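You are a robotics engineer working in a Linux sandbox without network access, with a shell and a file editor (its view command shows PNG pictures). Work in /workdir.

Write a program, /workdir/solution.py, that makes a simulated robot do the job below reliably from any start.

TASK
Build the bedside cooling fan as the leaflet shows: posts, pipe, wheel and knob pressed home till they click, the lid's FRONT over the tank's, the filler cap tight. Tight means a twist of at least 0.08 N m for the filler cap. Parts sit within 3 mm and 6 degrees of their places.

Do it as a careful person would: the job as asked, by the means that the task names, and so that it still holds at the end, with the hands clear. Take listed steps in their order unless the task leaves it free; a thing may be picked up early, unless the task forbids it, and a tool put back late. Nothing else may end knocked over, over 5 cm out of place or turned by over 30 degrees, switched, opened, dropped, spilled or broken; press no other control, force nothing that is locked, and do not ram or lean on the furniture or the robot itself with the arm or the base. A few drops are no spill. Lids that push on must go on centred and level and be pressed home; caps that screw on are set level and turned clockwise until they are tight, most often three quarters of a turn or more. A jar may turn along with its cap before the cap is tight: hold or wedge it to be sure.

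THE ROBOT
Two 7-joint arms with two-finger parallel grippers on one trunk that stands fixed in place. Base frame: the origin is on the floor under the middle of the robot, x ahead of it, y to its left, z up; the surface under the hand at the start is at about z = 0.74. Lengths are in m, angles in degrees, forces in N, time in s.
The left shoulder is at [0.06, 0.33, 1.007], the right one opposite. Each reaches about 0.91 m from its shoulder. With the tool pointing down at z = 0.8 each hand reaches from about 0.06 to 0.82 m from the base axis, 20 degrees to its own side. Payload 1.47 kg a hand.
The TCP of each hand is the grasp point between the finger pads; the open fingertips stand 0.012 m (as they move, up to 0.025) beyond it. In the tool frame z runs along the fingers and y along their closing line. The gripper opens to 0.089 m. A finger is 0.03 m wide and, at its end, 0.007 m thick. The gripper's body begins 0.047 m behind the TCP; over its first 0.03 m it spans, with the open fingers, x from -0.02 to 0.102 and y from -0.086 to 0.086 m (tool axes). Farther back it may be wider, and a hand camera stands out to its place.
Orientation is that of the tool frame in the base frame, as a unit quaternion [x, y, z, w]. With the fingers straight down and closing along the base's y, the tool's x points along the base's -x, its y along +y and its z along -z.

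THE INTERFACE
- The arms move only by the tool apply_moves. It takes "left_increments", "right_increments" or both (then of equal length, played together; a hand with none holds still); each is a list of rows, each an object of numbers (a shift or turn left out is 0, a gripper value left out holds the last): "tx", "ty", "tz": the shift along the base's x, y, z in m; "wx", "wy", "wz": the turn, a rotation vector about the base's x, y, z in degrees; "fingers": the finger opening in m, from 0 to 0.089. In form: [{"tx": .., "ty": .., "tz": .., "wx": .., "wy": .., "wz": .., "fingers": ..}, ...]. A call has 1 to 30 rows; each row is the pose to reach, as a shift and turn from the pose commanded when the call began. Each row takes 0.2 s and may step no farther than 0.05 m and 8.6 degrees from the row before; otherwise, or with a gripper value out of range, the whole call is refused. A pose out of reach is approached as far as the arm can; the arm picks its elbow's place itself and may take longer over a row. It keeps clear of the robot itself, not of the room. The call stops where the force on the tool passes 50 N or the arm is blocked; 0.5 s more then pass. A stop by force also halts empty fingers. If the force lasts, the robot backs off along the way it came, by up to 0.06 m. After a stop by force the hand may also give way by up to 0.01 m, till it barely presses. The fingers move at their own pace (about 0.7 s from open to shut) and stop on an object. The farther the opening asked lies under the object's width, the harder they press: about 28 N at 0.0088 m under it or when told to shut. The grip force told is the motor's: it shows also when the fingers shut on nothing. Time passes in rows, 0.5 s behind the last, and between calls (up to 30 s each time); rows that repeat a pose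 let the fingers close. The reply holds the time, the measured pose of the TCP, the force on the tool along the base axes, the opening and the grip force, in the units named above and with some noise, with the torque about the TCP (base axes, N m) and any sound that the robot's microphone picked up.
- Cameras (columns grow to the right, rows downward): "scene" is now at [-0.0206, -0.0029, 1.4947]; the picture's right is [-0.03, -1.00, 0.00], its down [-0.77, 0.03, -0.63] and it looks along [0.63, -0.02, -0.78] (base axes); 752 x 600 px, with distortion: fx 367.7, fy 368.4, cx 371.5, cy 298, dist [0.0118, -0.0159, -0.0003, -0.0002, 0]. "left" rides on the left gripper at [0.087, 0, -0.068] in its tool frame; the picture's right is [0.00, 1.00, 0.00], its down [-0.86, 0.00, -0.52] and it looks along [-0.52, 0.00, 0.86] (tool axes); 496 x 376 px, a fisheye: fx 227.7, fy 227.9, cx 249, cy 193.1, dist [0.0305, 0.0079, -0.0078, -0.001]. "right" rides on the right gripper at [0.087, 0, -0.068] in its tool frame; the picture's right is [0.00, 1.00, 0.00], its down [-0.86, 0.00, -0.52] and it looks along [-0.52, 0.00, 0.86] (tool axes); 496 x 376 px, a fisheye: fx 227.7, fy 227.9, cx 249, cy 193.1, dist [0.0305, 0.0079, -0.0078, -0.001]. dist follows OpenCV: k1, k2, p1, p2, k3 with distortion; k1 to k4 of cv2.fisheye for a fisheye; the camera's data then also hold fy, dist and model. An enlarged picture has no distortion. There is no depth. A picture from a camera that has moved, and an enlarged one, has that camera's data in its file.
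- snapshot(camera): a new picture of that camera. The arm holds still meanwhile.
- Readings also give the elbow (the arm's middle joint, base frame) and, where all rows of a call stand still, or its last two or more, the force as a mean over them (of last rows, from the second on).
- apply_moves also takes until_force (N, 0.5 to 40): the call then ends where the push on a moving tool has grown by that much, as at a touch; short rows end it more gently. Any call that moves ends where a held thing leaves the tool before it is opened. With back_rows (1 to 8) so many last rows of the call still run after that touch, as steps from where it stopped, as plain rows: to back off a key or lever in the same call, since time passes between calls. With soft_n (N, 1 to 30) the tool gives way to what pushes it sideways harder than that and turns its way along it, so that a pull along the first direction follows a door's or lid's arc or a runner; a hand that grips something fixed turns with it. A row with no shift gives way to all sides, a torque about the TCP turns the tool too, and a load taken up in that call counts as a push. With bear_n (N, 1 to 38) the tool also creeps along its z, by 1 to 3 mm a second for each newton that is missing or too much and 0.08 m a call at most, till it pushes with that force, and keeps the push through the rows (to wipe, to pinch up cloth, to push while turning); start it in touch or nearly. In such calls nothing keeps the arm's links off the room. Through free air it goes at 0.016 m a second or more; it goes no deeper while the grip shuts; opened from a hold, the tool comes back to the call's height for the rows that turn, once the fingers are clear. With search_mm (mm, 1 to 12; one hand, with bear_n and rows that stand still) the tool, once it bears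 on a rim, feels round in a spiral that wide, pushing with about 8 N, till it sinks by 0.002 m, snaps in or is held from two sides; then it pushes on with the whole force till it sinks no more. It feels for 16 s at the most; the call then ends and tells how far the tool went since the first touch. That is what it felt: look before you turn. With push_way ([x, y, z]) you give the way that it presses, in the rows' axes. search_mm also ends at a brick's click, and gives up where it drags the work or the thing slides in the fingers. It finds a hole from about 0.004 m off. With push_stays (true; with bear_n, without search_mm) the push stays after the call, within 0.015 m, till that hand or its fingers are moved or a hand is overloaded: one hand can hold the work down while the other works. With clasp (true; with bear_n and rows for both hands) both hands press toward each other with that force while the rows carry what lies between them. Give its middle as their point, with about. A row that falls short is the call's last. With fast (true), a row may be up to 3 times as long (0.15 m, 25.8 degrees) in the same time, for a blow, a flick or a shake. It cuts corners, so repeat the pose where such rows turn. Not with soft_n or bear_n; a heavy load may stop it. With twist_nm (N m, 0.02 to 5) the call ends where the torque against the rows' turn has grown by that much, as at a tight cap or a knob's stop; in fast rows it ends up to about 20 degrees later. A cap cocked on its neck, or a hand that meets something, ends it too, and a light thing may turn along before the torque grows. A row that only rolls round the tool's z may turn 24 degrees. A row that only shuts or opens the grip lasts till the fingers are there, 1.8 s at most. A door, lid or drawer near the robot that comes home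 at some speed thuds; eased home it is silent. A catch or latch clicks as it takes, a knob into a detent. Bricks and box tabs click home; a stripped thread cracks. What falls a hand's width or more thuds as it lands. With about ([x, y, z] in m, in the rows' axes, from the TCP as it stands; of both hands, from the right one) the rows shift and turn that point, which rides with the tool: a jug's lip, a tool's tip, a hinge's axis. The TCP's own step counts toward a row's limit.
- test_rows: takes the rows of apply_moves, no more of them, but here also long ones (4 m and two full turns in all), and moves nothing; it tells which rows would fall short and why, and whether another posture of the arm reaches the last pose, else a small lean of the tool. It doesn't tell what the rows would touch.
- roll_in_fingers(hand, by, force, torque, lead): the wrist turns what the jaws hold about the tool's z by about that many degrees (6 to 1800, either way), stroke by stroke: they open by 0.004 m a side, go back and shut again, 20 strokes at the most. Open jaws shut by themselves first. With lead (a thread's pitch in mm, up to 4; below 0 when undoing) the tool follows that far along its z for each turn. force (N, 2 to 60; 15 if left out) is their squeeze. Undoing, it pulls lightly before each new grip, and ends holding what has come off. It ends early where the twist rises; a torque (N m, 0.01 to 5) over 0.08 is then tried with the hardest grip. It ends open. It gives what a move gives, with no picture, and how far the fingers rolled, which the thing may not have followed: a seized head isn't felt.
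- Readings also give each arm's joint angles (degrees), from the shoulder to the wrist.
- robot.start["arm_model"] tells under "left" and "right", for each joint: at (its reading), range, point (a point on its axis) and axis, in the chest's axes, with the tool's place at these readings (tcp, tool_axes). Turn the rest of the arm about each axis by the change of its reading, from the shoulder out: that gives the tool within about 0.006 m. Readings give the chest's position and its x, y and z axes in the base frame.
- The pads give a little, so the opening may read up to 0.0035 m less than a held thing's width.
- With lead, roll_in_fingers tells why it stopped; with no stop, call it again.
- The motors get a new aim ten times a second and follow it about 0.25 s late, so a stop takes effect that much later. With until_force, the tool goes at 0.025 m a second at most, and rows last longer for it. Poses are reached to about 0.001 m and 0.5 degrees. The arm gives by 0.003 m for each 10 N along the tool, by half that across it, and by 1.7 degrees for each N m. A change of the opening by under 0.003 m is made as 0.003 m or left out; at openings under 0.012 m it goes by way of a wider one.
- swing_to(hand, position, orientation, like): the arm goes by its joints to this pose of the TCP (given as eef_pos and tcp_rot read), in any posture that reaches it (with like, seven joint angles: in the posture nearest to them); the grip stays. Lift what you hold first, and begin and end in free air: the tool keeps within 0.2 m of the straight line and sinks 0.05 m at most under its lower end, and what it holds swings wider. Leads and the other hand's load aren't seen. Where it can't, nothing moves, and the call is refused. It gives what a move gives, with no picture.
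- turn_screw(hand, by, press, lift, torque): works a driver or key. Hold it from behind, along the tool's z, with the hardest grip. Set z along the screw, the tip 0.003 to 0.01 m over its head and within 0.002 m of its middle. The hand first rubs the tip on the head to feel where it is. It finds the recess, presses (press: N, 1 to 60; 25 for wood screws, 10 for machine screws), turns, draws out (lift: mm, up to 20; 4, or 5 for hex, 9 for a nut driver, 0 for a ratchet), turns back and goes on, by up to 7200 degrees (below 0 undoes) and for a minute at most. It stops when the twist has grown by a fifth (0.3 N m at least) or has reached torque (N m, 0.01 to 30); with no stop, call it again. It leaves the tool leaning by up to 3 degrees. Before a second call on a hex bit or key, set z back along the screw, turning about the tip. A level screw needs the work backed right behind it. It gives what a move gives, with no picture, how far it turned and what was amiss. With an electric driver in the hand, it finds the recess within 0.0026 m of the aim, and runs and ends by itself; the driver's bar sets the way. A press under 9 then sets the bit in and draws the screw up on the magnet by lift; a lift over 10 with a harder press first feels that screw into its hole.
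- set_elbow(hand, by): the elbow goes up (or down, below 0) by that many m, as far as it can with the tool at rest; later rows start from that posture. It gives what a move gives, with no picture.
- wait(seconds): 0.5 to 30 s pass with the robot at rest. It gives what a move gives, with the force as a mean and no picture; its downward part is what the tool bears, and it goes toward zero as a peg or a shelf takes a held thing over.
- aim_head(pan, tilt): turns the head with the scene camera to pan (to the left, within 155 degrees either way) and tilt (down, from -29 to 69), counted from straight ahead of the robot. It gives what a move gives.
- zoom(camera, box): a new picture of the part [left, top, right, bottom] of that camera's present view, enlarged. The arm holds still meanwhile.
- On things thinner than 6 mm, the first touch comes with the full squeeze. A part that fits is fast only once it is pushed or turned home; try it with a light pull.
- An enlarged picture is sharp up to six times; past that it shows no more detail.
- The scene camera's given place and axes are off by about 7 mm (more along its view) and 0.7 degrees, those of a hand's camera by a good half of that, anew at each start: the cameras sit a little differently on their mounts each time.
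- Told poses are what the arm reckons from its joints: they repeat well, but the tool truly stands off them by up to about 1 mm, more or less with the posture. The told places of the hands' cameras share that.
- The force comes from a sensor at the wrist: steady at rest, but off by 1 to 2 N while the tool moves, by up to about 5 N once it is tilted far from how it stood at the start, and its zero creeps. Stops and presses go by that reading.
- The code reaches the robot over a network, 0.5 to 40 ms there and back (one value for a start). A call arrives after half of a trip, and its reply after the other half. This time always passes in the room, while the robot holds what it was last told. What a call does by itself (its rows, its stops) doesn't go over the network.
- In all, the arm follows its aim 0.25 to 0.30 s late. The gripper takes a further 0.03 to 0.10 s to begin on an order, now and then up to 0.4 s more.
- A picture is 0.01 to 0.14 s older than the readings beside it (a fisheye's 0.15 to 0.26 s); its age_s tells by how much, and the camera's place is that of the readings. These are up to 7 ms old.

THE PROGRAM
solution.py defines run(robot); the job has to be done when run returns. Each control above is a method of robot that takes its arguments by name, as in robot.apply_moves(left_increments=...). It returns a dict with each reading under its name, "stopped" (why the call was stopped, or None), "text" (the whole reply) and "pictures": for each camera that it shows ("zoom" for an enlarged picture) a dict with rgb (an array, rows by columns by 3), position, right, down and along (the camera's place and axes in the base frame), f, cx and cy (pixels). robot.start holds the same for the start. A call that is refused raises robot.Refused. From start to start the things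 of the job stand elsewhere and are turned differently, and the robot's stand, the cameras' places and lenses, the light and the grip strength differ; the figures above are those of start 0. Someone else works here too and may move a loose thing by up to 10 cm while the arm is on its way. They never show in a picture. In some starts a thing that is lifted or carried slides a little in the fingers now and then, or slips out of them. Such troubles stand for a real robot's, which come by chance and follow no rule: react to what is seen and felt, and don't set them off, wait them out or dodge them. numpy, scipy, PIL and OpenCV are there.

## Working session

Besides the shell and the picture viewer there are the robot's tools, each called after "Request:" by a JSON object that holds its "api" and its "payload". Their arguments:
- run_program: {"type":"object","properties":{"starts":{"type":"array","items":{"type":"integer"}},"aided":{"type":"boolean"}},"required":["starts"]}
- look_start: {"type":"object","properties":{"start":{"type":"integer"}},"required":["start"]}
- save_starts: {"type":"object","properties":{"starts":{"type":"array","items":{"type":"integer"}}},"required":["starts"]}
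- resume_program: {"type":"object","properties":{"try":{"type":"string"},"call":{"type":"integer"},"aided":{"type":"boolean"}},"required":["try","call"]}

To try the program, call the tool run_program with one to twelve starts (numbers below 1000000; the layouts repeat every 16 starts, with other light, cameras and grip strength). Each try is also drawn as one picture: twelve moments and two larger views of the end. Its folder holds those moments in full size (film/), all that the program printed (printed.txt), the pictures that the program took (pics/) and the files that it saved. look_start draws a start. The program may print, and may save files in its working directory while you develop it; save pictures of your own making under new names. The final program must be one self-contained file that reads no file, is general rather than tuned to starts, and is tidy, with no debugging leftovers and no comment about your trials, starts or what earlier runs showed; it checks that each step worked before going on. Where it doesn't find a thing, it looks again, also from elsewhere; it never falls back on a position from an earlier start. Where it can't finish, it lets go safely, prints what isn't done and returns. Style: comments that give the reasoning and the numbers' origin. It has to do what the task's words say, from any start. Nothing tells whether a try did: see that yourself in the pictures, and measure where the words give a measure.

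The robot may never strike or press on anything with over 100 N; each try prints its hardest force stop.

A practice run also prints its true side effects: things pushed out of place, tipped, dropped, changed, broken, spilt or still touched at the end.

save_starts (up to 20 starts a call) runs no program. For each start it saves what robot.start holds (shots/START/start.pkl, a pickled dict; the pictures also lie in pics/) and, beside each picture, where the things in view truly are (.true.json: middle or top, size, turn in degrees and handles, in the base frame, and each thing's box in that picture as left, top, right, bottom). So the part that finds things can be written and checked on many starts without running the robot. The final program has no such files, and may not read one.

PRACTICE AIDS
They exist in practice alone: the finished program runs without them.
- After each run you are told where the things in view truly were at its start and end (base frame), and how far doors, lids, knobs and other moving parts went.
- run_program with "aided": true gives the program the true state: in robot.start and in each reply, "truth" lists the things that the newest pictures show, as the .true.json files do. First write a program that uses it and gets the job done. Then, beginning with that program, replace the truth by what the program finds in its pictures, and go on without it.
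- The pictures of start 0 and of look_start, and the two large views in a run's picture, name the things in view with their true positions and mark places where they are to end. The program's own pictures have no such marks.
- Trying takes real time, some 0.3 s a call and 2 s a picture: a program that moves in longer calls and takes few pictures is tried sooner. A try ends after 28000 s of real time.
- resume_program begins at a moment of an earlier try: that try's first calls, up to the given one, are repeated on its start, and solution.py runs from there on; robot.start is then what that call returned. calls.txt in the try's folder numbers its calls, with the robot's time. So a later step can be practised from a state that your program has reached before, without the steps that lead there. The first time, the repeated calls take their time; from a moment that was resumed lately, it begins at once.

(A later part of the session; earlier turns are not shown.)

```bash
cd /workdir && cat src/f_arm.py src/g_plan.py
```

```text
# ---------------------------------------------------------------------------------------------
# The arms
# ---------------------------------------------------------------------------------------------

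DOWN = turn(180 * X)  # fingers down, camera on the far side: the wrist is then in mid-range
MOUNT = shift(0.087, 0, -0.068) @ turn(-31.15 * Y) @ turn(90 * Z)  # the camera in the tool frame
# From the arm model: the links, and where the wrist's centre lies behind and beside the TCP.
UPPER_ARM, FOREARM, WRIST_BEHIND, WRIST_BESIDE = 0.2977, 0.3512, 0.247, 0.076
FULL_STRETCH = UPPER_ARM + FOREARM - 0.012
# The arm gives 0.7 mm for each newton; a light touch is this much above the sensor's noise.
GIVE, TOUCH = 0.7 * MM, 4.0
PALM = 0.047  # behind the TCP
WIDEST_LOOK = 43  # degrees off the camera's axis; past that an enlarged picture grows coarse


def fisheye(points):
    """How many degrees to the right of a camera's axis and below it the points lie (its frame)."""
    return angle_between(points, Z)[:, None] * unit(points[:, :2])


def fingertip(opening):
    """How far the tips stand beyond the TCP. The fingers swing on links 55 mm long."""
    return np.sqrt(0.055 ** 2 - (opening / 2 - 0.009) ** 2) - 0.0299


def finger_shape(opening):
    """The fingers, their links and the gripper's body as they hide things from their own camera."""
    half, tip = opening / 2 / MM, fingertip(opening) / MM
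    return Shape([block(x, (half * s, (half + thick) * s), (tip - far, tip - near), edged=False)
                  for s in (-1, 1) for x, thick, near, far
                  in ((15, 7, 0, 40), (8, 13, 8, 50), (14, 24, 45, 75), (14, 48, 64, 100))]
                 + [block(28, 55, (-160, -49), edged=False)])


def hand_balls(opening):
    """The hand as balls in the tool frame: rows of x, y, z, radius and the gap wished for."""
    half, tip = opening / 2 / MM, fingertip(opening) / MM
    side = [(x, half + 3.3, tip - back, 3.3, 6)  # pad
            for x in (-12, -6, 0, 6, 12) for back in (3.3, 11, 20, 36)]
    side += [(x, half + 9.5, tip - back, 3, 6) for x in (-5, 5) for back in (11, 19, 29, 40)]
    side += [(0, half + 10, tip - 58, 14, 12), (0, half + 36, tip - 76, 15, 15)]  # links
    side += [(0, 28, -73, 26, 20), (0, 18, -110, 37, 20), (0, 14, -155, 41, 25)]  # body
    side += [(87, 10, -80, 19, 20), (55, 10, -95, 18, 20), (-42, 10, -98, 20, 20)]  # camera, box
    side += [(0, 0, -200, 46, 30), (0, 0, -250, 52, 30)]
    return np.vstack([side, np.array(side) * (1, -1, 1, 1, 1)]) * MM


def held_balls(held):
    """A held thing (posed in the tool frame) as a cloud of points."""
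    cloud = held.shape.middle + lattice(*[spread(0.5, 0.25)] * 3) * held.shape.size
    return np.c_[carry(held.pose, cloud), np.tile((0, 20 * MM), (len(cloud), 1))]


class Arm:
    def __init__(self, robot, side):
        self.robot, self.side, self.reply = robot, side, robot.start
        self.sign = 1 if side == "left" else -1
        self.shoulder = np.array([0.06, 0.33 * self.sign, 1.007])
        self.correction = None  # of the camera's told place, once it is calibrated
        self.white = np.array([215.0, 205.0, 180.0])  # the lid's colour in a usual light
        self.parked = False
        self.held, self.held_width = None, 0  # the thing in the fingers, posed in the tool frame
        self.lost = None  # a thing that has slipped out, posed where it did
        self.sounds = ""

    def call(self, control, **arguments):
        self.reply = getattr(self.robot, control)(**arguments)
        self.sounds += str(self.reply.get("heard", ""))
        return self.reply

    def reading(self, name):
        return np.array(self.reply[f"{self.side}_{name}"], float)

    @property
    def pose(self):
        pose = shift(*self.reading("eef_pos"))
        pose[:3, :3] = Rotation.from_quat(self.reading("tcp_rot")).as_matrix()
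        return pose

    @property
    def opening(self):
        return float(self.reading("width"))

    @property
    def force(self):
        return self.reading("contact_force")

    @property
    def clicked(self):
        return "snap" in self.sounds or "click" in self.sounds

    # What the arm can reach, and what is in its way

    def posture(self, tools):
        """For many tool poses: wrist and elbow (at its highest), and the strain (1 at a limit)."""
        across, axis = tools[:, :3, 0], tools[:, :3, 2]
        behind = tools[:, :3, 3] - WRIST_BEHIND * axis
        elbow = self.shoulder + 0.1 * Z
        for _ in range(3):
            back = elbow - behind
            beside = unit(back - (back * axis).sum(1)[:, None] * axis)
            wrist = behind + WRIST_BESIDE * beside
            stretch, out = norm(wrist - self.shoulder), unit(wrist - self.shoulder)
            along = (UPPER_ARM ** 2 - FOREARM ** 2 + stretch ** 2) / (2 * stretch)
            rise = np.sqrt(np.maximum(UPPER_ARM ** 2 - along ** 2, 0))
            elbow = self.shoulder + along[:, None] * out + rise[:, None] * unit(Z - out[:, 2:] * out)
        # The last joint ends at 175 degrees. With the tool in line with the forearm's axis
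        # (13 degrees off the line from the elbow) the wrist would have to flip.
        roll, bend = angle_between(beside, -across), angle_between(wrist - elbow, axis) + 13
        strain = np.max([(stretch - 0.57) / (FULL_STRETCH - 0.57), (0.3 - stretch) / 0.08,
                         (roll / 160) ** 2, (50 - bend) / 30, (bend - 125) / 30], axis=0)
        return wrist, elbow, strain

    def balls(self, opening):
        return np.vstack([hand_balls(opening)] + ([held_balls(self.held)] if self.held else []))

    def room(self, tools, balls, things):
        """Per tool pose: the least share of its wished gap that any ball of hand or arm has."""
        wrist, elbow, _ = self.posture(tools)
        links = [wrist + share * (elbow - wrist) for share in (0, 0.2, 0.45, 0.7)]
        points = np.hstack([np.einsum("nij,kj->nki", tools[:, :3, :3], balls[:, :3])
                            + tools[:, None, :3, 3], np.stack(links, 1)])
        radii, wished = np.vstack([balls[:, 3:], np.tile((0.055, 0.04), (len(links), 1))]).T
        gaps = np.minimum(gaps_to(things, points, radii, 0.04), points[..., 2] - radii - TABLE)
        return np.minimum(gaps / wished, 1).min(1)

    def polar(self, pose):
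        """Bearing, distance and height from the shoulder; lean (two angles) and twist of the tool.

        Paths that are straight in these terms go round the shoulder and never wind the wrist up.
        """
        way = pose[:3, 3] - self.shoulder
        local = turn(-heading(way) * Z) @ pose
        lean = unit(np.cross(-Z, local[:3, 2])) * angle_between(-Z, local[:3, 2])
        return np.array([heading(way), norm(way[:2]), pose[2, 3], *lean[:2],
                         yaw_of(turn(-lean) @ local)])

    def from_polar(self, bearing, distance, height, lean_x, lean_y, twist):
        return (upright(*self.shoulder[:2], height, bearing) @ shift(distance)
                @ turn((lean_x, lean_y, 0)) @ turn(twist * Z) @ DOWN)

    def route(self, goal, things, opening):
        """The lowest way up, across and down to the goal that keeps clear of the things."""
        balls, start, end = self.balls(opening), self.polar(self.pose), self.polar(goal)
        # A part from the table is kept low till it is near its goal, so that it cannot fall far.
        # One from a rack has its neighbours to clear first.
        far = norm((goal - self.pose)[:2, 3])
        lows = [1 - 0.2 / far] if self.held and self.held.name not in RACKED and far > 0.2 else []
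        best = (-np.inf, None)
        for low, rise, pull in itertools.product(lows + [0], np.arange(0, 0.31, 0.03), (0, 0.04, 0.1, 0.18)):
            price = 1.5 * rise + pull - 0.1 * low
            if 1 - price < best[0]:
                continue
            corners = np.array([start, start, start, end, end])
            corners[1:3, :2] += low * (end - start)[:2]
            corners[2:4, 1] = np.minimum(corners[2:4, 1], corners[:, 1].max() - pull)
            corners[2:4, 2] = corners[:, 2].max() + rise
            path = [self.pose]
            for a, b in zip(corners, corners[1:]):
                count = int(np.ceil(norm((b - a) / (3, 0.03, 0.03, 6, 6, 6.5))))
                path += [self.from_polar(*row) for row in np.linspace(a, b, count + 1)[1:]]
            tools = np.array(path)
            room, strain = self.room(tools, balls, things), self.posture(tools)[2]
            # The ends are given; a path is judged by how much tighter it gets than they are.
            merit = 1 + min(room.min() - min(room[0], room[-1]), 0) - price
            if (strain.max() <= max(1, strain[0], strain[-1]) + 0.02 and merit > best[0]
                    and room.min() > min(0.1, room[0] - 0.1)):
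                best = merit, path[1:]
        if best[1] is None:
            raise Trouble(f"the {self.side} hand has no free way")
        return best[1]

    # Moving

    def play(self, rows, **options):
        """Plays rows of shift, turn and (if there is a seventh number) opening."""
        keys = ("tx", "ty", "tz", "wx", "wy", "wz", "fingers")
        rows = [dict(zip(keys, map(float, row))) for row in rows]
        self.parked = False
        stopped = self.call("apply_moves", **{f"{self.side}_increments": rows}, **options)["stopped"]
        if self.held and self.opening < self.held_width - 3 * MM:
            self.lost, self.held = self.held.at(self.pose @ self.held.pose), None
            raise Trouble("it has slipped out of the fingers")
        return stopped

    def follow(self, path, opening=None, **options):
        """Goes through the poses, a row each. Returns why it was stopped, if it was."""
        for poses in np.array_split(np.array(path), -(-len(path) // 30)):
            start = self.pose
            stopped = self.play([[*(pose - start)[:3, 3], *turn_between(start, pose)]
                                 + ([] if opening is None else [opening]) for pose in poses],
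                                **options)
            if stopped:
                return stopped
        return None

    def glide(self, goal, step=0.015, **options):
        """Goes straight to the goal."""
        start = self.pose
        way, spin = (goal - start)[:3, 3], turn_between(start, goal)
        count = int(max(norm(way) / step, norm(spin) / 6)) + 1
        return self.follow([moved(start, share * way, share * spin)
                            for share in np.arange(1, count + 1) / count], **options)

    def travel(self, goal, things, opening=None):
        path = self.route(goal, things, self.opening if opening is None else opening)
        stopped = self.follow(path + [goal], opening)
        if stopped or norm((self.pose - goal)[:3, 3]) > 0.015:
            raise Trouble(f"the {self.side} hand did not arrive: {stopped or 'out of reach'}")

    def settle(self, goal, point=np.zeros(3)):
        """Goes to the goal, and corrects until that point of the tool is within 0.5 mm of its."""
        self.glide(goal)
        for _ in range(3):
            miss = carry(goal, point) - carry(self.pose, point)
            if norm(miss[:2]) < 0.5 * MM:
                break
            self.play([[*(0.8 * miss), 0, 0, 0]])

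    def feel_to(self, goal, force=TOUCH, step=0.004):
        """Goes slowly toward the goal till it is touched. Returns how far it stays short."""
        for _ in range(4):
            start = self.pose
            stopped = self.glide(goal, step, until_force=force)
            # Noise or a passing brush stops the call too; a real obstacle stops it again at once.
            if not stopped or norm((self.pose - start)[:3, 3]) < MM:
                break
        return norm((self.pose - goal)[:3, 3])

    def press(self, force, travel):
        """Pushes straight down till a click, that force or that travel, and eases off again."""
        start, rest, aim = self.pose[:3, 3], self.force, np.zeros(3)
        # The arm gives about its shoulder and elbow, so a push from below also drives the tool
        # outward. Aiming back along that line, away from what side force is left and against
        # any drift keeps the push straight.
        levers = start - np.array([self.shoulder, self.reading("elbow")])
        way = np.cross(np.cross(levers, Z), levers).sum(0)
        way /= -way[2]
        for _ in range(30):
            push, drift = self.force - rest, self.pose[:3, 3] - start
            if self.clicked or push[2] > force - 1 or -drift[2] > travel:
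                break
            step = way * np.clip((force - push[2]) * GIVE, MM, 5 * MM)
            step[:2] += 0.2 * MM * push[:2] * (norm(push[:2]) > 0.6) - 0.6 * drift[:2]
            aim += step
            if self.play([[*(step * share), 0, 0, 0] for share in (0.5, 1)]):
                return
        sag = aim - (self.pose[:3, 3] - start)
        self.play([[*(-sag * share), 0, 0, 0] for share in (0.3, 0.7, 1)])

    def contact_side(self):
        """After a touch from above: where the contact lies from the TCP, by the torque of a nudge."""
        self.play([[0, 0, -2 * MM, 0, 0, 0]])
        torque = self.reading("wrist_torque")
        self.play([[0, 0, 5 * MM, 0, 0, 0]])
        return np.cross(Z, torque - self.reading("wrist_torque"))

    def fingers(self, opening):
        self.play([[0, 0, 0, 0, 0, 0, opening]])

    def park(self, things):
        """Out to the side: clear of the other arm, and of the scene camera's view."""
        if self.parked:
            return
        goal = self.from_polar(40 * self.sign, 0.355, 1.1, 0, 0, 0)
        if things:
            self.travel(goal, things)
        # By the joints, so that each turn of work starts from the same posture, elbow up.
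        self.call("swing_to", hand=self.side, position=goal[:3, 3].tolist(),
                  orientation=Rotation.from_matrix(goal[:3, :3]).as_quat().tolist(),
                  like=[-40, -20, 0, 115, 0, 80, 0])
        self.parked = True

    # Seeing

    def sees(self, tool, points, things):
        """Which of the points the hand's camera would see with the tool at this pose."""
        camera = tool @ MOUNT
        things = [*things, Thing("fingers", finger_shape(self.opening), tool)]
        things += [self.held.at(tool @ self.held.pose)] if self.held else []
        return ((abs(fisheye(carry(inverse(camera), points))).max(1) < WIDEST_LOOK)
                & (first_hit(things, camera[:3, 3], points - camera[:3, 3], -0.3 * MM) > 1))

    def look(self, points):
        """An enlarged picture from the hand's camera that takes in these points."""
        self.call("wait", seconds=0.6)  # the picture is up to 0.26 s old and the arm still settles
        lens = self.robot.start["pictures"][self.side]
        correction = np.eye(4) if self.correction is None else self.correction
        angles = fisheye(carry(inverse(self.pose @ MOUNT @ correction), points))
        pixels = lens["f"] * np.radians(np.clip(angles, -WIDEST_LOOK, WIDEST_LOOK))
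        middle = (pixels.min(0) + pixels.max(0)) / 2 + (lens["cx"], lens["cy"])
        half = max(np.ptp(pixels, axis=0).max() / 2 + 8, 40)
        middle = np.clip(middle, half, np.array(lens["rgb"].shape[1::-1]) - half)
        box = np.r_[middle - half, middle + half].astype(int).tolist()
        picture = self.robot.zoom(camera=self.side, box=box)["pictures"]["zoom"]
        # The camera's axes are told more finely than the tool's.
        tool = camera_pose(picture) @ inverse(MOUNT)
        tool[:3, 3] = self.pose[:3, 3]
        return View(picture, tool @ MOUNT @ correction, self.white,
                    [Thing("fingers", finger_shape(self.opening), tool)])


# ---------------------------------------------------------------------------------------------
# The leaflet's steps, and choosing a grip
# ---------------------------------------------------------------------------------------------

@dataclass
class Handling:
    """How a kind of part is held and fitted, in mm."""
    width: float  # between the pads
    height: float  # of the grip point over the part's foot
    depth: float  # of the fingertips past the grip point
    symmetry: int  # the part fits as well after a turn by so many degrees
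    entry: float  # how far above its seat it first meets its guide
    drop: float = 0  # it may slide the last so many mm by itself, where fingers have no room
    clicks: bool = False
    offsets: tuple = (0,)  # of the grip point along the part
    aside: float = 0  # and across it
    makeshifts: tuple = ((0, 0),)  # where it lies badly: so much nearer its foot, so much less deep
    leans: tuple = (0, 5, 10, 15, 20, 26, 33, 41, 50, 60, 75, 90, -10, -20, -33, -45, -90)


HANDLING = {
    "tank": Handling(17.5, 33, 7, 90, 0, offsets=(0, 20, -20, 33, -33), aside=75.5),
    "basket": Handling(34, 31, 5, 15, 8),
    "pump": Handling(27, 44, 7, 15, 32),
    "float": Handling(27.6, 13, 7, 15, 30, drop=3),
    "motor": Handling(40, 30, 6, 15, 12),
    # The pipe is held by its tube from the side, so that the pads pass under its head.
    "pipe": Handling(12, 52, 6.5, 15, 12, clicks=True, leans=(58, 66, 75, 90, -58, -75, -90),
                     makeshifts=((0, 0), (0, 3.5), (18, 0), (18, 3.5), (40, 3.5))),
    "wheel": Handling(57.5, 53, 10, 15, 15, clicks=True),
    "pad": Handling(14.8, 124, 14, 180, 32, offsets=(0, -15, -30)),
    "post": Handling(20, 124, 14, 90, 18, clicks=True, offsets=(0, -4, 4),
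                     makeshifts=((0, 0), (30, 0), (70, 0))),
    "panel": Handling(4.3, 105, 8, 180, 120, drop=12, offsets=(0, 15, -15, -30)),
    "grille": Handling(4.3, 105, 8, 180, 120, drop=4, offsets=(0, 15, -15, -30)),
    "lid": Handling(14, 37.5, 12, 360, 8),
    "knob": Handling(23.7, 11, 6, 15, 11, clicks=True),
    "cap": Handling(32.8, 10, 5, 15, 6),
}


@dataclass
class Step:
    """A part, the part that it goes onto, and its seat in the frame of that one."""
    name: str
    host: str
    seat: np.ndarray


def step(name, host, x, y, z, yaw=0):
    return Step(name, host, upright(x * MM, y * MM, z * MM, yaw))


SIDES = ((0, 1, 0), (1, 0, 90), (-1, 0, 90))  # back, right, left
STEPS = [
    step("basket", "tank", *RING_AT, 8),
    step("pump", "basket", 0, 0, 4),
    step("float", "tank", *ROD_AT, 32),
    step("motor", "tank", *CUP_AT, 30),
    step("pipe", "pump", 0, 0, 50),
    step("wheel", "motor", 0, 0, 40),
    *(step("pad", "tank", CHANNEL * x, CHANNEL * y, 8, yaw) for x, y, yaw in SIDES),
    *(step("post", "tank", SOCKET * x, SOCKET * y, 22) for x, y in CORNERS),
    *(step("panel", "tank", SOCKET * x, SOCKET * y, RIM, yaw) for x, y, yaw in SIDES),
    step("grille", "tank", 0, -SOCKET, RIM),
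    step("lid", "tank", 0, 0, 152),
    step("knob", "lid", *SPINDLE_AT, 15),
    step("cap", "lid", *NECK_AT, 17),
]

# The fingers open so much wider than the part to take it, and to let it go.
TAKING_PLAY, LEAVING_PLAY = 14 * MM, 6 * MM
STAND_BACK = 0.07  # from here the hand's camera has the whole part in view
GOOD_PLAN = 1.0  # of 2 for an upright grip with ample room and reach at both ends
LIFT = 0.04  # the racks hold their parts 22 mm deep


@dataclass
class Plan:
    merit: float
    arm: Arm
    grip: np.ndarray  # the tool in the part's frame
    source: np.ndarray  # the part where it is and where it goes, each turned to suit the grip
    target: np.ndarray


@cache
def grips(name):
    """The tool's poses in the part's frame, each with a price: straight and centred is best."""
    handling, poses, prices = HANDLING[name], [], []
    for yaw, offset, (lower, less), lean in itertools.product(
            (0, 180) if name in ("lid", "tank") else (0,),
            handling.offsets, handling.makeshifts, handling.leans):
        if lower and abs(lean) < 55:  # the part's top would meet the palm
            continue
        # From the side the tips must stay clear of the table that the part may lie on. A pad
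        # that meets the part askew leads with its (rounded) corner, so it goes less deep.
        depth = handling.depth
        if abs(lean) > 35:
            depth = np.clip(min(handling.height, handling.width / 2) - 2.5, 6.5, 10) - less
        depth -= 12 * np.sin(np.radians(abs(wrap(lean, 90))))
        poses.append(upright(offset * MM, handling.aside * MM, (handling.height - lower) * MM, yaw)
                     @ DOWN @ turn(lean * Y) @ shift(z=depth * MM - fingertip(handling.width * MM)))
        # Leaning backward brings the camera low, where it judges distances poorly.
        prices.append((abs(lean) - handling.leans[0]) / 90 - min(lean, 0) / 200
                      + (abs(offset) + lower) / 80 + less / 10)
    shape = SHAPES[name]
    if name in OPEN_ENDS:  # it may stand on its head
        poses, prices = poses + [shape.flip @ pose for pose in poses], 2 * prices
    if shape.drums[0] and name != "pipe":  # by its ends, if it has rolled against something
        for side in (90, -90):
            poses.append(shift(*shape.middle) @ turn(side * X) @ shift(z=0.006 - fingertip(shape.height)))
            prices.append(0.6)
    return np.array(poses), np.array(prices)


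def span(name, hold):
    """The part's width between the pads in this grip."""
    return SHAPES[name].height if abs(hold[2, 1]) > 0.7 else HANDLING[name].width * MM


def rate_end(arm, name, holds, pose, things, play, lift, drop):
    """Per grip: the best merit of holding the part at this pose, and the turned pose that has it."""
    ways_round = [pose] + [pose @ SHAPES[name].flip] * bool(name in REVERSIBLE and tilt_of(pose) > 30)
    turned = np.array([way @ turn(yaw * Z) for way in ways_round
                       for yaw in range(0, 360, HANDLING[name].symmetry)])
    tools = (turned[None] @ holds[:, None]).reshape(-1, 4, 4)
    stations = (shift(z=drop) @ tools, shift(z=drop + 0.02) @ tools,
                tools @ shift(z=-STAND_BACK), shift(z=lift) @ tools)
    strain = np.max([arm.posture(station)[2] for station in stations], axis=0)
    room, widths = np.zeros(len(tools)), np.repeat([span(name, hold) for hold in holds], len(turned))
    for width in set(widths[strain < 1]):
        these, balls = (widths == width) & (strain < 1), hand_balls(width + play)
        room[these] = np.min([arm.room(station[these], balls, things) for station in stations], 0)
    merit = np.where(room > 0.1, 2 * room - room ** 2 - 0.6 * np.maximum(strain, 0) ** 3
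                     - 0.1 * strain, -np.inf).reshape(-1, len(turned))
    return merit.max(1), turned[merit.argmax(1)]


def rate_grips(arms, name, pose, things, play=TAKING_PLAY, lift=LIFT, drop=0):
    """Per arm and grip: what this pose adds to the merit of a move that begins or ends there."""
    poses, prices = grips(name)
    return np.hstack([rate_end(arm, name, poses, pose, things, play, lift, drop)[0] - prices / 2
                      for arm in arms])


def plan_move(arms, thing, target, things, lift, drop):
    """The best way to bring the thing to the target in one grip, or None."""
    poses, prices = grips(thing.name)
    plans = []
    for arm in arms:
        taking, sources = rate_end(arm, thing.name, poses, thing.pose, things, TAKING_PLAY, LIFT, 0)
        leaving, targets = rate_end(arm, thing.name, poses, target, things, LEAVING_PLAY, lift, drop)
        merit = taking + leaving - prices
        k = merit.argmax()
        if np.isfinite(merit[k]):
            plans.append(Plan(merit[k], arm, poses[k], sources[k], targets[k]))
    return max(plans, key=lambda plan: plan.merit, default=None)
```

```bash
cd /workdir && cat src/h_bench.py
```

```text
# ---------------------------------------------------------------------------------------------
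# What is where
# ---------------------------------------------------------------------------------------------

# A model that lies on its thing has a likeness of 0.65 to 0.9; on other things it stays under 0.5.
SEEN, SURE = 0.52, 0.68
# The colours of the table and of the tank's rim as shares of the lid's white.
WOOD, RIM_BLUE = (0.52, 0.39, 0.31), (0.55, 0.79, 1.01)
# How far a pose may be off (mm, degrees) for a thing that stands on the table or in a guide.
ON_TABLE, IN_GUIDE = (4, 4, 0.7, 0.2, 0.2, 2), (2, 2, 1.5, 1.5, 1.5, 1.5)
AT_REST = (0.7, 0.7, 0.4, 0.1, 0.1, 0.4)  # measured before: only the arm's own errors are new


def yaws(reach, step):
    return [yaw * Z for yaw in spread(reach, step)]


def levelled(thing):
    """The thing set squarely on the table, if it was seen about so."""
    if tilt_of(thing.pose) > 3 or abs(thing.pose[2, 3] - TABLE) > 0.01:
        return thing
    return thing.at(upright(*thing.pose[:2, 3], yaw=yaw_of(thing.pose)))


def surroundings(thing, margin):
    return (thing.corners[:, None] + lattice((-margin, margin), (-margin, margin))).reshape(-1, 3)


def measure(views, thing, others, reach=25):
    """The thing as close views show it, if it is within reach (mm) of where it was thought to be."""
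    stands, height = tilt_of(thing.pose) < 7, thing.pose[2, 3] - TABLE
    if not stands:  # it may lie on a rack, and the models of those are rough
        others = [piece for piece in pieces_of(others) if "rack" not in piece.name]
    spins = yaws(0 if stands and thing.shape.drums[0] else 6, 3)
    found = locate(views, thing, others, (reach, reach, 0), ON_TABLE, spins=spins)[0]
    found = found.at(shift(z=(thing.pose - found.pose)[2, 3]) @ found.pose)
    if stands and thing.name in FLAT:  # a slot lets it lean, but only sideways
        found, likeness = locate(views, found, others, (4, 5, 0), (2, 2, 0.4, 2, 0.1, 1),
                                 found.pose @ shift(*thing.shape.middle), spread(3, 1)[:, None] * X)
    elif stands and height < 0.01 and thing.name != "pipe":  # the pipe may stand on its peg
        found, likeness = locate(views, found, others, (4, 4, 0), (2, 2, 0.3, 0.1, 0.1, 2))
    else:
        found, likeness = locate(views, found, others, (5, 5, 6), (2, 2, 2, 2, 2, 2),
                                 spins=lattice(spread(2, 2), spread(2, 2)))
        found = rested(views, found, others)
    if likeness < SEEN:
        raise Trouble("it is not where it should be")
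    return found


def rested(views, thing, others):
    """A drum that touches nothing but the table can only rest on an end or on its side."""
    if (not thing.shape.drums[0] or thing.name == "pipe"
            or gaps_to(others, thing.middle, thing.shape.radius) < 0):
        return thing
    tilt = tilt_of(thing.pose)
    sink = thing.middle[2] - TABLE - thing.shape.size[0 if 45 < tilt < 135 else 2] / 2
    thing = thing.at(moved(thing.pose, -sink * Z, wrap(tilt, 90) * unit(np.cross(thing.pose[:3, 2], Z)),
                           thing.middle))
    return locate(views, thing, others, (3, 3, 0), (2, 2, 0.3, 0.1, 0.1, 4))[0]


def right_way_round(views, thing, others):
    """Settles which end is which where the outline doesn't tell."""
    if thing.name not in OPEN_ENDS:
        return thing
    disc, votes = lattice(spread(1, 0.1), spread(1, 0.1)), 0
    disc = disc[norm(disc) < 1] * 0.4 * thing.shape.size[0]
    for view, end in itertools.product(views, (-1, 1)):
        points = carry(thing.pose, disc + (end > 0) * thing.shape.height * Z)
        facing = angle_between(view.eye - points.mean(0), end * thing.pose[:3, 2]) < 78
        points = points[first_hit([*others, *view.in_front], view.eye, points - view.eye, MM) > 1]
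        if facing and len(points) > 0.6 * len(disc):
            light = view.read(view.smooth(1.0).max(-1), view.project(points)) + 0.02
            # The light varies by a factor of 2 to 4 over an open end, and under 1.4 over a closed one.
            contrast = np.quantile(light, 0.95) / np.quantile(light, 0.05)
            votes += end * OPEN_ENDS[thing.name] * np.log(contrast / 1.7)
    return thing.flipped() if votes < 0 else thing


def attitudes(thing):
    """Turns about 30 degrees apart that give all outlines which the thing may show after a fall."""
    rolls = [0] if thing.shape.drums[0] else range(0, HANDLING[thing.name].symmetry, 30)
    most = 30 if thing.name == "lid" else 90 if thing.name in (*OPEN_ENDS, *REVERSIBLE) else 180
    return [turn(carry(turn(yaw * Z), tilt * X)) @ turn(roll * Z)
            for tilt in range(0, most + 1, 30) for roll in rolls
            for yaw in np.arange(0, 359, 30 / max(np.sin(np.radians(tilt)), 0.01))]


def measure_fallen(views, thing, others):
    """The thing in whatever pose it has within 30 mm of its place."""
    middle = thing.shape.middle
    poses = [thing.pose] + [shift(*thing.middle) @ attitude @ shift(*-middle) for attitude in attitudes(thing)]
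    # Each round tries smaller turns and shifts of the best poses of the round before.
    rounds = [(0, 0.0075, 4, 60), (0, 0.0025, 2, 24)]
    rounds += [(angle, thing.shape.radius * np.radians(angle) / 4, 2, keep)
               for angle, keep in ((15, 12), (8, 8), (4, 6), (2, 6))]
    for angle, step, count, keep in rounds:
        shifts = lattice(*[spread(count * step, step)] * 3)
        spins = np.unique(angle * np.vstack([np.eye(3), -np.eye(3), np.zeros(3)]), axis=0)
        coarse = [view.shrunk(min(4 * MM / step / view.pixels_per_mm(thing.middle), 1)) for view in views]
        ranked = [search(coarse, thing, others, [moved(pose, spin=spin, about=carry(pose, middle))
                                                 for spin in spins], shifts, 0.7 * step) for pose in poses]
        poses = [pose for _, pose in sorted(ranked, key=lambda found: -found[0])[:keep]]
    found = [thing.at(fit(views, thing.at(pose), others, pose, (3, 3, 3, 5, 5, 5), shift(*carry(pose, middle))))
             for pose in poses]
    found = max((right_way_round(views, rested(views, each, others), others) for each in found),
                key=lambda each: likeness_of(views, each, others))
    edges, colours = matches(views, found, others)
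    DEV("studied", found.name, edges, colours, found.middle / MM, tilt_of(found.pose), views=views, thing=found, others=others)
    if edges < 0.5 or colours < 0.42:  # the wheel's gaps and the grille's let the table through
        raise Trouble("it is not where it should be")
    return found


def measure_seated(views, thing, others):
    """Like measure_from, for a part in its seat. That hides a flat part's ends, but fixes them too."""
    flat = thing.name in FLAT
    return locate(views, thing, others, (0, 5, 12) if flat else (6, 6, 6),
                  (0.3 if flat else 2, 2, 2, 2, 2, 2), thing.pose @ shift(*thing.shape.middle))


class Bench:
    """The robot's arms, and all things on the table as they were last seen."""

    def __init__(self, robot):
        self.robot = robot
        self.arms = [Arm(robot, "left"), Arm(robot, "right")]
        kit = [part("leaflet"), part("tank"), part("lid"), *RACKS, *map(part, (
            "basket", "float", "knob", "cap", "wheel", "motor", "pump", "pipe"))]
        self.order = [thing.name for thing in kit]
        self.things, self.missing = {}, {thing.name: thing for thing in kit}
        self.unsure = {}  # parts that may have fallen, each where it is likeliest to be
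        self.table, self.scene_correction = None, np.eye(4)

    @property
    def tank(self):
        return self.things["tank"]

    def note(self, thing):
        head_down = thing.name in REVERSIBLE and tilt_of(thing.pose) > 120
        self.things[thing.name] = thing.flipped() if head_down else thing
        self.missing.pop(thing.name, None)

    def besides(self, *names):
        return [thing for name, thing in self.things.items() if name not in names]

    def use(self, arm):
        """The arms don't avoid each other, so only one is over the table at a time."""
        for other in self.arms:
            if other is not arm:
                other.park(self.besides())
        return arm

    def scene(self):
        """The whole table from the head, with both arms out of the way."""
        self.use(None)
        picture = self.robot.start["pictures"]["scene"]
        wide, tiles = View(picture, camera_pose(picture), 1), []
        for y in (0.45, -0.45, 0):
            pixels = wide.project(lattice((0.32, 0.97), (y - 0.26, y + 0.26), (TABLE, TABLE + 0.08)))
            box = np.clip([pixels.min(0), pixels.max(0)], 0, wide.size).astype(int)
            tiles.append(self.robot.zoom(camera="scene", box=box.ravel().tolist())["pictures"]["zoom"])
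        picture = stitch(tiles)
        view = View(picture, self.scene_correction @ camera_pose(picture), 1)
        view.white = view.median(lattice(0.65 + spread(0.2, 0.02), spread(0.5, 0.02), [TABLE])) / WOOD
        return view

    def survey(self):
        """Finds the kit anew, the large and plain things first so that they mislead no search."""
        view = self.scene()
        self.table = Table(view)
        known = {name: self.things.pop(name) for name in self.order if name in self.things}
        self.missing.update(known)
        for name in (name for name in self.order if name in self.missing):
            thing = self.missing[name]
            if name not in known:
                self.seek(view, thing)
            elif "rack" in name and not thing.load:  # too dull to be found, and needed no more
                self.note(thing)
            else:
                self.seek(view, *locate([view], thing, self.besides(), (12, 12, 0), ON_TABLE))
                if name in self.things and norm(self.things[name].corners - thing.corners).max() < 0.007:
                    self.note(thing)  # it has not moved, and a hand may have seen it more closely
                elif thing.shape.drums[0]:
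                    self.unsure.setdefault(name, thing)

    def seek(self, view, thing, likeness=0):
        """Notes the thing where the view shows it best, if that is clearly better than where it is."""
        pose, to_beat = thing.pose, likeness + 0.05
        for rests in rests_of(thing):
            if likeness < SURE or thing.name == "pipe":
                better, found = find(view, thing, self.besides(thing.name), rests, self.table)
                if better > to_beat:
                    likeness, to_beat, pose = better, better, found
        if likeness > SEEN:
            self.note(levelled(thing.at(pose)))

    def vantage(self, arm, point, twist=0, lean=0, back=(0.03, 0, 0.17)):
        """A free pose in reach from which the hand's camera faces the point."""
        place = arm.polar(shift(*point) @ DOWN)[:3]
        tools = np.array([shift(z=rise) @ arm.from_polar(*place, 0, -lean - more, twist)
                          @ shift(*-np.array(back))
                          for rise in (0, 0.03, 0.07) for more in range(0, 50, 5)])
        good = ((arm.posture(tools)[2] < 0.9)
                & (arm.room(tools, hand_balls(0.089), self.besides()) > 0.9))
        if not good.any():
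            raise Trouble(f"the {arm.side} hand has nowhere to look from")
        return tools[good.argmax()]

    def overviews(self, start):
        """Pictures of the whole table from above with the hands, beginning near this point."""
        spots = np.vstack([start, lattice((0.55, 0.75), (0.1, 0.4, -0.1, -0.4))])
        spots[:, 2] = TABLE
        for spot in spots[np.argsort(norm(spots - spots[0]))]:
            with suppress(Trouble):
                arm = self.use(self.arms[int(spot[1] < 0)])
                arm.travel(self.vantage(arm, spot, 0, 15, (-0.05, 0, 0.3)), self.besides(), 0.089)
                yield arm.look(spot + lattice((-0.2, 0.2), (-0.22, 0.22)))

    def require(self, name):
        """Looks for a missing thing again: from the head, then from above with both hands."""
        if name in self.missing:
            self.survey()
        views = self.overviews((0.6, 0, TABLE))
        while name in self.missing:
            view = next(views, None)
            if view is None:
                raise Trouble(f"the {name} is nowhere to be seen")
            self.seek(view, self.missing[name])

    def study(self, thing):
        """Looks at a part from three sides: the head cannot tell how it lies, or on what."""
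        arm, views = self.use(self.arms[int(thing.middle[1] < 0)]), []
        size = thing.shape.radius
        for twist in (-90, 0, 90):
            stand = self.vantage(arm, thing.middle, twist, back=(0, 0, 0.08 + size))
            arm.travel(stand, self.besides() + [thing], 0.089)
            views.append(arm.look(thing.middle + lattice((-1, 1), (-1, 1)) * (size + 0.02)))
        for other in self.besides(thing.name):
            if gaps_to([other], thing.middle, size) < 0.01 and other.shape.radius > 0.1:
                other, likeness = locate(views, other, [thing], (12, 12, 0), (4, 4, 0.3, 0.1, 0.1, 0.7))
                if likeness > SEEN and other.name != "tank":
                    self.note(levelled(other))
        others = [piece for piece in pieces_of(self.besides(thing.name))
                  if "rack" not in piece.name or thing.name != "pipe"]
        self.note(measure_fallen(views, thing, others))

    def leads(self, name):
        """Where a part may be: as last seen, where it fell, on the table, on the lid or in the tank."""
        thing = self.unsure[name]
        yield self.things.get(name, thing)
        yield thing
        bases = [(None, 0)] + [(piece, piece.pose[2, 3] - TABLE + level * MM)
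                               for piece in pieces_of(self.besides(name))
                               for level in {"lid": (12,), "tank": (8, RIM)}.get(piece.name, ())]
        bases.append((self.tank, self.tank.corners[:, 2].max() - TABLE))
        for view in itertools.chain([self.scene()], self.overviews(thing.middle)):
            others = self.besides(name)
            found = [find(view, thing, others, [shift(z=level) @ rest for rest in rests], self.table, base)
                     for base, level in bases for rests in rests_of(thing)]
            found = [thing.at(pose) for likeness, pose in found if likeness > SEEN - 0.1]
            # On a base of its own colour only its edges tell.
            yield from sorted(found, key=lambda each: -matches([view], each, others)[0])[:3]

    def recover(self, name):
        """Follows the leads to a part that has fallen or is missing, till a close look shows it."""
        tried = []
        for lead in self.leads(name):
            if self.table.margin(lead.middle) > -0.05 and all(norm(lead.middle - spot) > 0.02 for spot in tried):
                tried.append(lead.middle)
                with suppress(Trouble):
                    self.study(lead)
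                    del self.unsure[name]
                    return
        raise Trouble("it is nowhere to be seen")

    def calibrate(self, arm):
        """Finds how the hand's camera sits on its mount, from five views of the tank's rim."""
        views, sightings = [], []
        for twist, lean, back in ((0, 35, (0, 0, 0.17)), (-80, 5, (0, -0.04, 0.16)),
                                  (0, 5, (0.05, 0.06, 0.16)), (0, 5, (0.05, -0.06, 0.16)),
                                  (80, 5, (0, 0.04, 0.16))):
            goal = self.vantage(self.use(arm), carry(self.tank.pose, RIM * MM * Z), twist, lean, back)
            arm.travel(goal, self.besides(), 0.089)
            view = arm.look(carry(self.tank.pose, lattice((-0.11, 0.11), (-0.11, 0.11), [0.04])))
            tank = locate([view], self.tank, [], (40, 40, 10), IN_GUIDE, spins=yaws(3, 3))[0]
            tank, likeness = locate([view], tank, [], (6, 6, 8), (3, 3, 4, 1, 1, 1))
            if likeness < SEEN:
                raise Trouble("the tank is not where it was")
            self.note(tank.at(upright(*tank.pose[:2, 3], yaw=yaw_of(tank.pose))))
            points, normals = view.visible_edges(tank, self.besides("tank"))
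            pixels, local = view.project(points), carry(tank.inward, points)
            gaps, clear = view.nearest_edges(pixels, normals, 2)
            rim = (clear > 0.2) & (abs(local[:, :2]).max(1) > 0.083) & (local[:, 2] > 0.03)
            views.append(view)
            sightings.append((view.pose, local[rim], (pixels + normals * gaps[:, None])[rim],
                              normals[rim]))
            arm.white = view.median(carry(tank.pose, frame(76, 76, RIM)[:, :3])) / RIM_BLUE

        def unpack(x):
            return shift(*x[:3] * MM) @ turn(x[3:6]), moved(self.tank.pose, x[6:9] * MM, x[9] * Z)

        def misses(x):
            correction, pose = unpack(x)
            rows = [[5 * x[8]]]  # the table's height is known, the camera's along the tool hardly
            for view, (told, local, pixels, normals) in zip(views, sightings):
                view.pose = told @ correction
                rows.append(((view.project(carry(pose, local)) - pixels) * normals).sum(1))
            return np.hstack(rows)

        result = least_squares(misses, least_squares(misses, np.zeros(10)).x, loss="soft_l1")
        if np.quantile(abs(result.fun), 0.8) > 0.8:  # pixels; a tank at rest gives about 0.3
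            raise Trouble("the views of the tank disagree")
        arm.correction, pose = unpack(result.x)
        self.note(self.tank.at(pose))

    def prepare(self):
        """Finds the kit, and brings all three cameras into line with the arms."""
        self.require("tank")
        if all(arm.correction is not None for arm in self.arms):
            return
        for arm in self.arms:
            if arm.correction is None:
                self.calibrate(arm)
        seen, likeness = locate([self.scene()], self.tank, [], (40, 40, 0), ON_TABLE, spins=yaws(2, 2))
        if likeness > SEEN:
            self.scene_correction = self.tank.pose @ levelled(seen).inward
            for thing in self.besides("tank"):
                self.note(levelled(thing.at(self.scene_correction @ thing.pose)))
```

```bash
cd /workdir && sed -n 1,270p src/i_job.py
```

```text
# ---------------------------------------------------------------------------------------------
# The job
# ---------------------------------------------------------------------------------------------

TRIES = 10  # for each step
HARDEST_FIT = 38  # N; push fits take 35 at most
SNAP_WAY = 4.5 * MM  # a push fit grips over this last stretch
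# Where to try next if a part lands on the rim of its seat. The lead-ins catch about 1.5 mm.
FEELS = [np.zeros(3)] + [carry(turn(a * Z), radius * MM * X) for radius, count in ((2, 5), (4, 8))
                         for a in np.arange(count) * 360 / count]


class Job(Bench):
    def __init__(self, robot):
        super().__init__(robot)
        self.plan = None  # of the part that was taken last
        self.far_tank = False

    def host(self, step):
        return next(piece for piece in self.tank.pieces if piece.name == step.host)

    def seat(self, step):
        return self.host(step).pose @ step.seat

    def headroom(self, step):
        """How high over its seat the part is clear of all that the tank holds."""
        return self.tank.corners[:, 2].max() + 0.022 - self.seat(step)[2, 3]

    def source(self, name):
        """The next part of this kind, and the things that stay behind when it is taken."""
        if name in self.things:
            return self.things[name], self.besides(name)
        rack = next(rack.name for rack in RACKS if any(slot.name == name for slot in rack.load))
        self.require(rack)
        rack = self.things[rack]
        slot = next(slot for slot in rack.load if slot.name == name)
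        rest = replace(rack, load=tuple(other for other in rack.load if other is not slot))
        return slot.at(rack.pose @ slot.pose), self.besides(rack.name) + [rest]

    # Taking a part

    def plan_step(self, step, thing, others, arms):
        return plan_move(arms, thing, self.seat(step), others, self.headroom(step),
                         HANDLING[step.name].drop * MM)

    def stopover(self, step, thing, others):
        """The best place and pose on the table to take the part anew from, with its merit.

        A lying part may need two: one to point it toward a hand, and one to stand it up.
        """
        spots = lattice(np.arange(0.4, 0.66, 0.03), spread(0.45, 0.03), [TABLE + 0.005])
        space = np.minimum(gaps_to(others, spots, 0, 0.13), self.table.margin(spots) + 0.02)
        spots = spots[np.argsort(0.1 * norm(spots - (0.5, 0, TABLE)) - space)[:30:6]]
        poses = [shift(*spot[:2]) @ rest for spot in spots for rest in [upright(0, 0)] + lying(thing)[::5]]
        stops = np.array([rate_grips(self.arms, step.name, pose, others) for pose in poses])
        here = rate_grips(self.arms, step.name, thing.pose, others)
        there = rate_grips(self.arms, step.name, self.seat(step), others, LEAVING_PLAY,
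                           self.headroom(step), HANDLING[step.name].drop * MM)
        # A way is as good as its worst move; one that ends on the open table may be less good.
        first, last = (here + stops).max(1) + 0.7, (stops + there).max(1)
        onward = np.minimum((stops[:, None] + stops).max(2) + 0.7, last).max(1)
        merits = np.maximum(np.minimum(first, last) + last / 20,
                            np.minimum(first, onward) + onward / 20 - 0.5)
        DEV("stopover", merits.max(), merits.argmax(), first[merits.argmax()], last[merits.argmax()], onward[merits.argmax()])
        return merits.max(), poses[merits.argmax()]

    def look_at(self, arm, front, thing, others):
        """Views of the part from this pose. Flat and lying ones need a second view from aside."""
        stands, everything = [front], others + [thing]
        if thing.name in (*FLAT, "pipe") or tilt_of(thing.pose) > 10:
            sides = np.array([shift(z=0.03) @ front @ shift(x, y)
                              for x in (0, -0.04) for y in (0.075, -0.075)])
            sight = [1 + sum(arm.sees(side, thing.corners, others)) for side in sides]
            free = (arm.posture(sides)[2] < 1) & (arm.room(sides, hand_balls(0.089), everything) > 0.7)
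            if free.any():
                stands.insert(0, sides[np.argmax(free * sight)])
        views = []
        for stand in stands:
            arm.travel(stand, everything, min(HANDLING[thing.name].width * MM + 0.04, 0.089))
            views.append(arm.look(surroundings(thing, 0.02)))
        return views

    def inspect(self, arm, front, name):
        """Measures the next part of this kind from this pose. Returns what source does."""
        thing, others = self.source(name)
        views = self.look_at(arm, front, thing, others)
        if name in self.things:
            self.note(measure(views, thing, others, 12 if name in RACKED else 25))
            return self.source(name)
        # The parts in a rack look alike, so the rack as a whole tells which is which.
        rack = locate(views, self.things[others[-1].name], others[:-1], (28, 28, 0), ON_TABLE,
                      spins=yaws(6, 3))[0]
        self.note(levelled(rack))
        thing, others = self.source(name)
        return measure(views, thing, others, 14), others

    def take(self, plan, thing, others):
        arm, width = plan.arm, span(thing.name, plan.grip)
        tool = plan.source @ plan.grip
        arm.travel(tool @ shift(z=-STAND_BACK), others + [thing], width + TAKING_PLAY)
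        arm.glide(tool @ shift(z=-0.045))
        if arm.feel_to(tool) > 3 * MM:
            raise Trouble("the fingers met something on their way")
        arm.settle(tool)
        # The pads centre the part between them; along them it stays where it is.
        off = inverse(arm.pose) @ tool
        held = shift(*off[:3, 3] * (1, 0, 1)) @ turn(turn_between(np.eye(4), off) * Y) @ inverse(plan.grip)
        arm.fingers(0)
        if not -3 * MM < arm.opening - width < 5 * MM:  # the pipe's socket is 4 mm wider
            arm.fingers(width + TAKING_PLAY)
            raise Trouble("the fingers missed it")
        arm.held, arm.held_width, self.plan = thing.at(held), arm.opening, plan
        self.things = {other.name: other for other in others}

    def fetch(self, step):
        """Takes the step's part in a grip that suits its seat, putting it down first if need be."""
        for _ in range(4):
            thing, others = self.source(step.name)
            plan, stop = self.plan_step(step, thing, others, self.arms), None
            if (plan is None or plan.merit < GOOD_PLAN) and thing.shape.size[0] < 0.06:
                merit, pose = self.stopover(step, thing, others)
                if merit > (plan.merit + 0.3 if plan else -np.inf):
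                    stop = pose

            def choose(arms):
                found = (self.plan_step(step, thing, others, arms) if stop is None
                         else plan_move(arms, thing, stop, others, LIFT, 2 * MM))
                if found is None:
                    raise OutOfReach("no grip suits both its place and its seat")
                return found

            plan = choose(self.arms)
            back = STAND_BACK + 0.06 * (step.name == "lid")
            thing, others = self.inspect(self.use(plan.arm), plan.source @ plan.grip @ shift(z=-back),
                                         step.name)
            self.take(choose([plan.arm]), thing, others)
            in_guides = norm((thing.pose - self.seat(step))[:2, 3]) < 0.005
            plan.arm.glide(shift(z=LIFT + in_guides * HANDLING[step.name].entry * MM) @ plan.arm.pose, 0.01)
            if stop is None:
                return
            self.put_down(self.plan.target)
        raise Trouble("it could not be brought into a good grip")

    def let_go(self, arm):
        """Opens, notes where the part was left, and draws the hand back."""
        thing, arm.held = arm.held.at(arm.pose @ arm.held.pose), None
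        self.note(thing)
        arm.fingers(arm.opening + LEAVING_PLAY)
        arm.glide(arm.pose @ shift(z=-0.045), 0.01)

    def put_down(self, pose):
        arm = self.plan.arm
        tool = pose @ arm.held.inward
        arm.travel(shift(z=LIFT) @ tool, self.besides())
        arm.settle(shift(z=0.03) @ tool, arm.held.pose[:3, 3])
        if arm.feel_to(shift(z=-0.01) @ tool) > 0.027:  # it may have slid down by up to 15 mm
            raise Trouble("it met something on its way down")
        self.let_go(arm)

    # Fitting it

    def landmarks(self):
        """The fan's crisp and rigid parts as one thing, points on their edges, and its other parts."""
        tank = levelled(self.tank)
        lids = [piece for piece in tank.pieces if piece.name == "lid"]
        marks = lids[0] if lids else replace(tank, load=tuple(p for p in tank.load if p.name == "post"))
        points = np.vstack([carry(piece.pose, piece.shape.edges[::3, :3]) for piece in marks.pieces])
        names = {piece.name for piece in marks.pieces}
        return marks, points, [piece for piece in tank.pieces if piece.name not in names]

    def overlook(self, arm, above):
        """A pose near this one from which the hand and its load hide little of the fan."""
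        away = unit((above @ MOUNT)[:3, 1] * (1, 1, 0))
        tools = np.array([moved(above, back * away + rise * Z)
                          for rise in (0, 0.06) for back in (0, 0.04, 0.08, 0.12)])
        points, things = self.landmarks()[1], self.besides()
        sight = np.array([1 + sum(arm.sees(tool, points, things)) for tool in tools])
        free = (arm.posture(tools)[2] < 1) & (arm.room(tools, arm.balls(arm.opening), things) > 0.5)
        return tools[np.argmax(free * np.minimum(sight, 60) * (1 - 3 * norm((tools - above)[:, :3, 3])))]

    def sight_fan(self, arm, reach):
        """Measures the fan with the hand that works on it, unless that sees too little of it."""
        marks, points, rest = self.landmarks()
        points = points[arm.sees(arm.pose, points, self.besides())]
        if len(points) < 20:
            return
        view = arm.look((points[:, None] + lattice((-1, 1), (-1, 1)) * reach * MM).reshape(-1, 3))
        rest += self.besides("tank") + ([arm.held.at(arm.pose @ arm.held.pose)] if arm.held else [])
        seen, likeness = locate([view], marks, rest, (reach, reach, 0), AT_REST,
                                spins=yaws(reach / 4, 1.5))
        if likeness < SEEN:
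            raise Trouble("the tank is not where it was")
        self.note(self.tank.at(seen.pose @ marks.inward @ levelled(self.tank).pose))

    def sight_held(self, arm, thorough):
        """Measures how far the part has slid down, and if thorough, any other way it has moved."""
        held, things = arm.held.at(arm.pose @ arm.held.pose), self.besides()
        views = [arm.look(held.corners)]
        pads = upright(*carry(arm.pose, (fingertip(arm.opening) - 0.01) * Z),
                       heading(arm.pose[:3, 1]) - 90)
        freedom = (0.8, 0.5, 3, 0.4, 0.4, 0.4) if thorough else (0.1, 0.1, 3, 0.05, 0.05, 0.05)
        if thorough and held.name in FLAT:  # seen edge-on, all hangs on the corner under the camera
            feet = carry(held.pose, lattice((-0.5, 0.5), [0]) * held.shape.size)
            foot = feet[norm(feet - views[0].eye).argmin()]
            views.append(arm.look(foot + lattice((-0.02, 0.02), (-0.02, 0.02), (0, 0.06))))
        found, likeness = locate(views, held, things, (0, 0, 12), freedom, pads)
        if thorough:
            # Flat pads leave a part three ways to move: along them, down, and round their normal.
            # With so much freedom some fit is always found, so it has to be much the better one.
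            askew = locate(views, held, things, (6, 0, 12), (3, 0.7, 3, 0.5, 3, 0.5), pads,
                           spread(5, 1.25)[:, None] * Y)
            if matches(views, askew[0], things)[0] > matches(views, found, things)[0] + 0.13:
                found, likeness = askew
        if likeness > SEEN - 0.1:  # it is known to be there, but lies in the hand's shadow
            arm.held = found.at(inverse(arm.pose) @ found.pose)

    def find_way_in(self, arm, step, tool):
        """Lowers the part into its seat. Returns how high over that it rests, or None if it won't go."""
        handling, flat, aside = HANDLING[step.name], step.name in FLAT, np.zeros(3)
        entry = handling.entry * MM
        inside = (entry + SNAP_WAY * handling.clicks) / 2
        along, across = self.seat(step)[:3, :2].T

        def high():
            return (arm.pose - tool(0))[2, 3]

        def lower(force):
            arm.feel_to(shift(z=(handling.drop * MM or -6 * MM) - high()) @ arm.pose, force, 0.0015)

        for number, feel in enumerate(FEELS):
            aside = along * (aside @ along) + across * (feel @ across) / 3 if flat else feel
            if norm(aside) > 4.5 * MM:
                break
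            arm.settle(shift(*aside) @ tool(entry + 4 * MM), arm.held.pose[:3, 3])
            # A flat part touches with a corner, and 5 N there would turn it in the fingers.
            lower(2.5 if flat else TOUCH)
            if not flat and high() > inside:
                arm.press(9, 4 * MM)  # on a lead-in it now slides to the middle
                lower(TOUCH)
            elif flat and (handling.drop + 2) * MM < high() < max(inside, entry - 0.035):
                lower(7)  # it is well into its guides and only rubs in them
            DEV("feel", number, aside / MM, "high", high() / MM)
            if high() < -5 * MM:  # it has passed its seat by
                break
            if high() < (inside if flat else min(inside, 0.012)):
                return high()
            if flat:
                aside = aside - 1.2 * MM * np.sign(arm.contact_side() @ along) * along
            arm.glide(shift(z=entry + 4 * MM - high()) @ arm.pose)
            if number % 4 == 0:
                self.sight_held(arm, False)
        return None

    def deliver(self, step):
        arm, handling = self.use(self.plan.arm), HANDLING[step.name]
        merits, targets = rate_end(arm, step.name, arm.held.inward[None], self.seat(step),
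                                   self.besides(), LEAVING_PLAY, self.headroom(step),
                                   (handling.drop + 2) * MM)
        if np.isinf(merits[0]):
            self.put_down(self.plan.source)
            raise OutOfReach("its seat cannot be reached in this grip")
        turned = inverse(self.seat(step)) @ targets[0]

        def tool(height):
            return shift(z=height) @ self.seat(step) @ turned @ arm.held.inward

        arm.travel(self.overlook(arm, tool(self.headroom(step))), self.besides())
        self.sight_held(arm, True)
        self.sight_fan(arm, 10)
        arm.glide(tool(self.headroom(step)))
```

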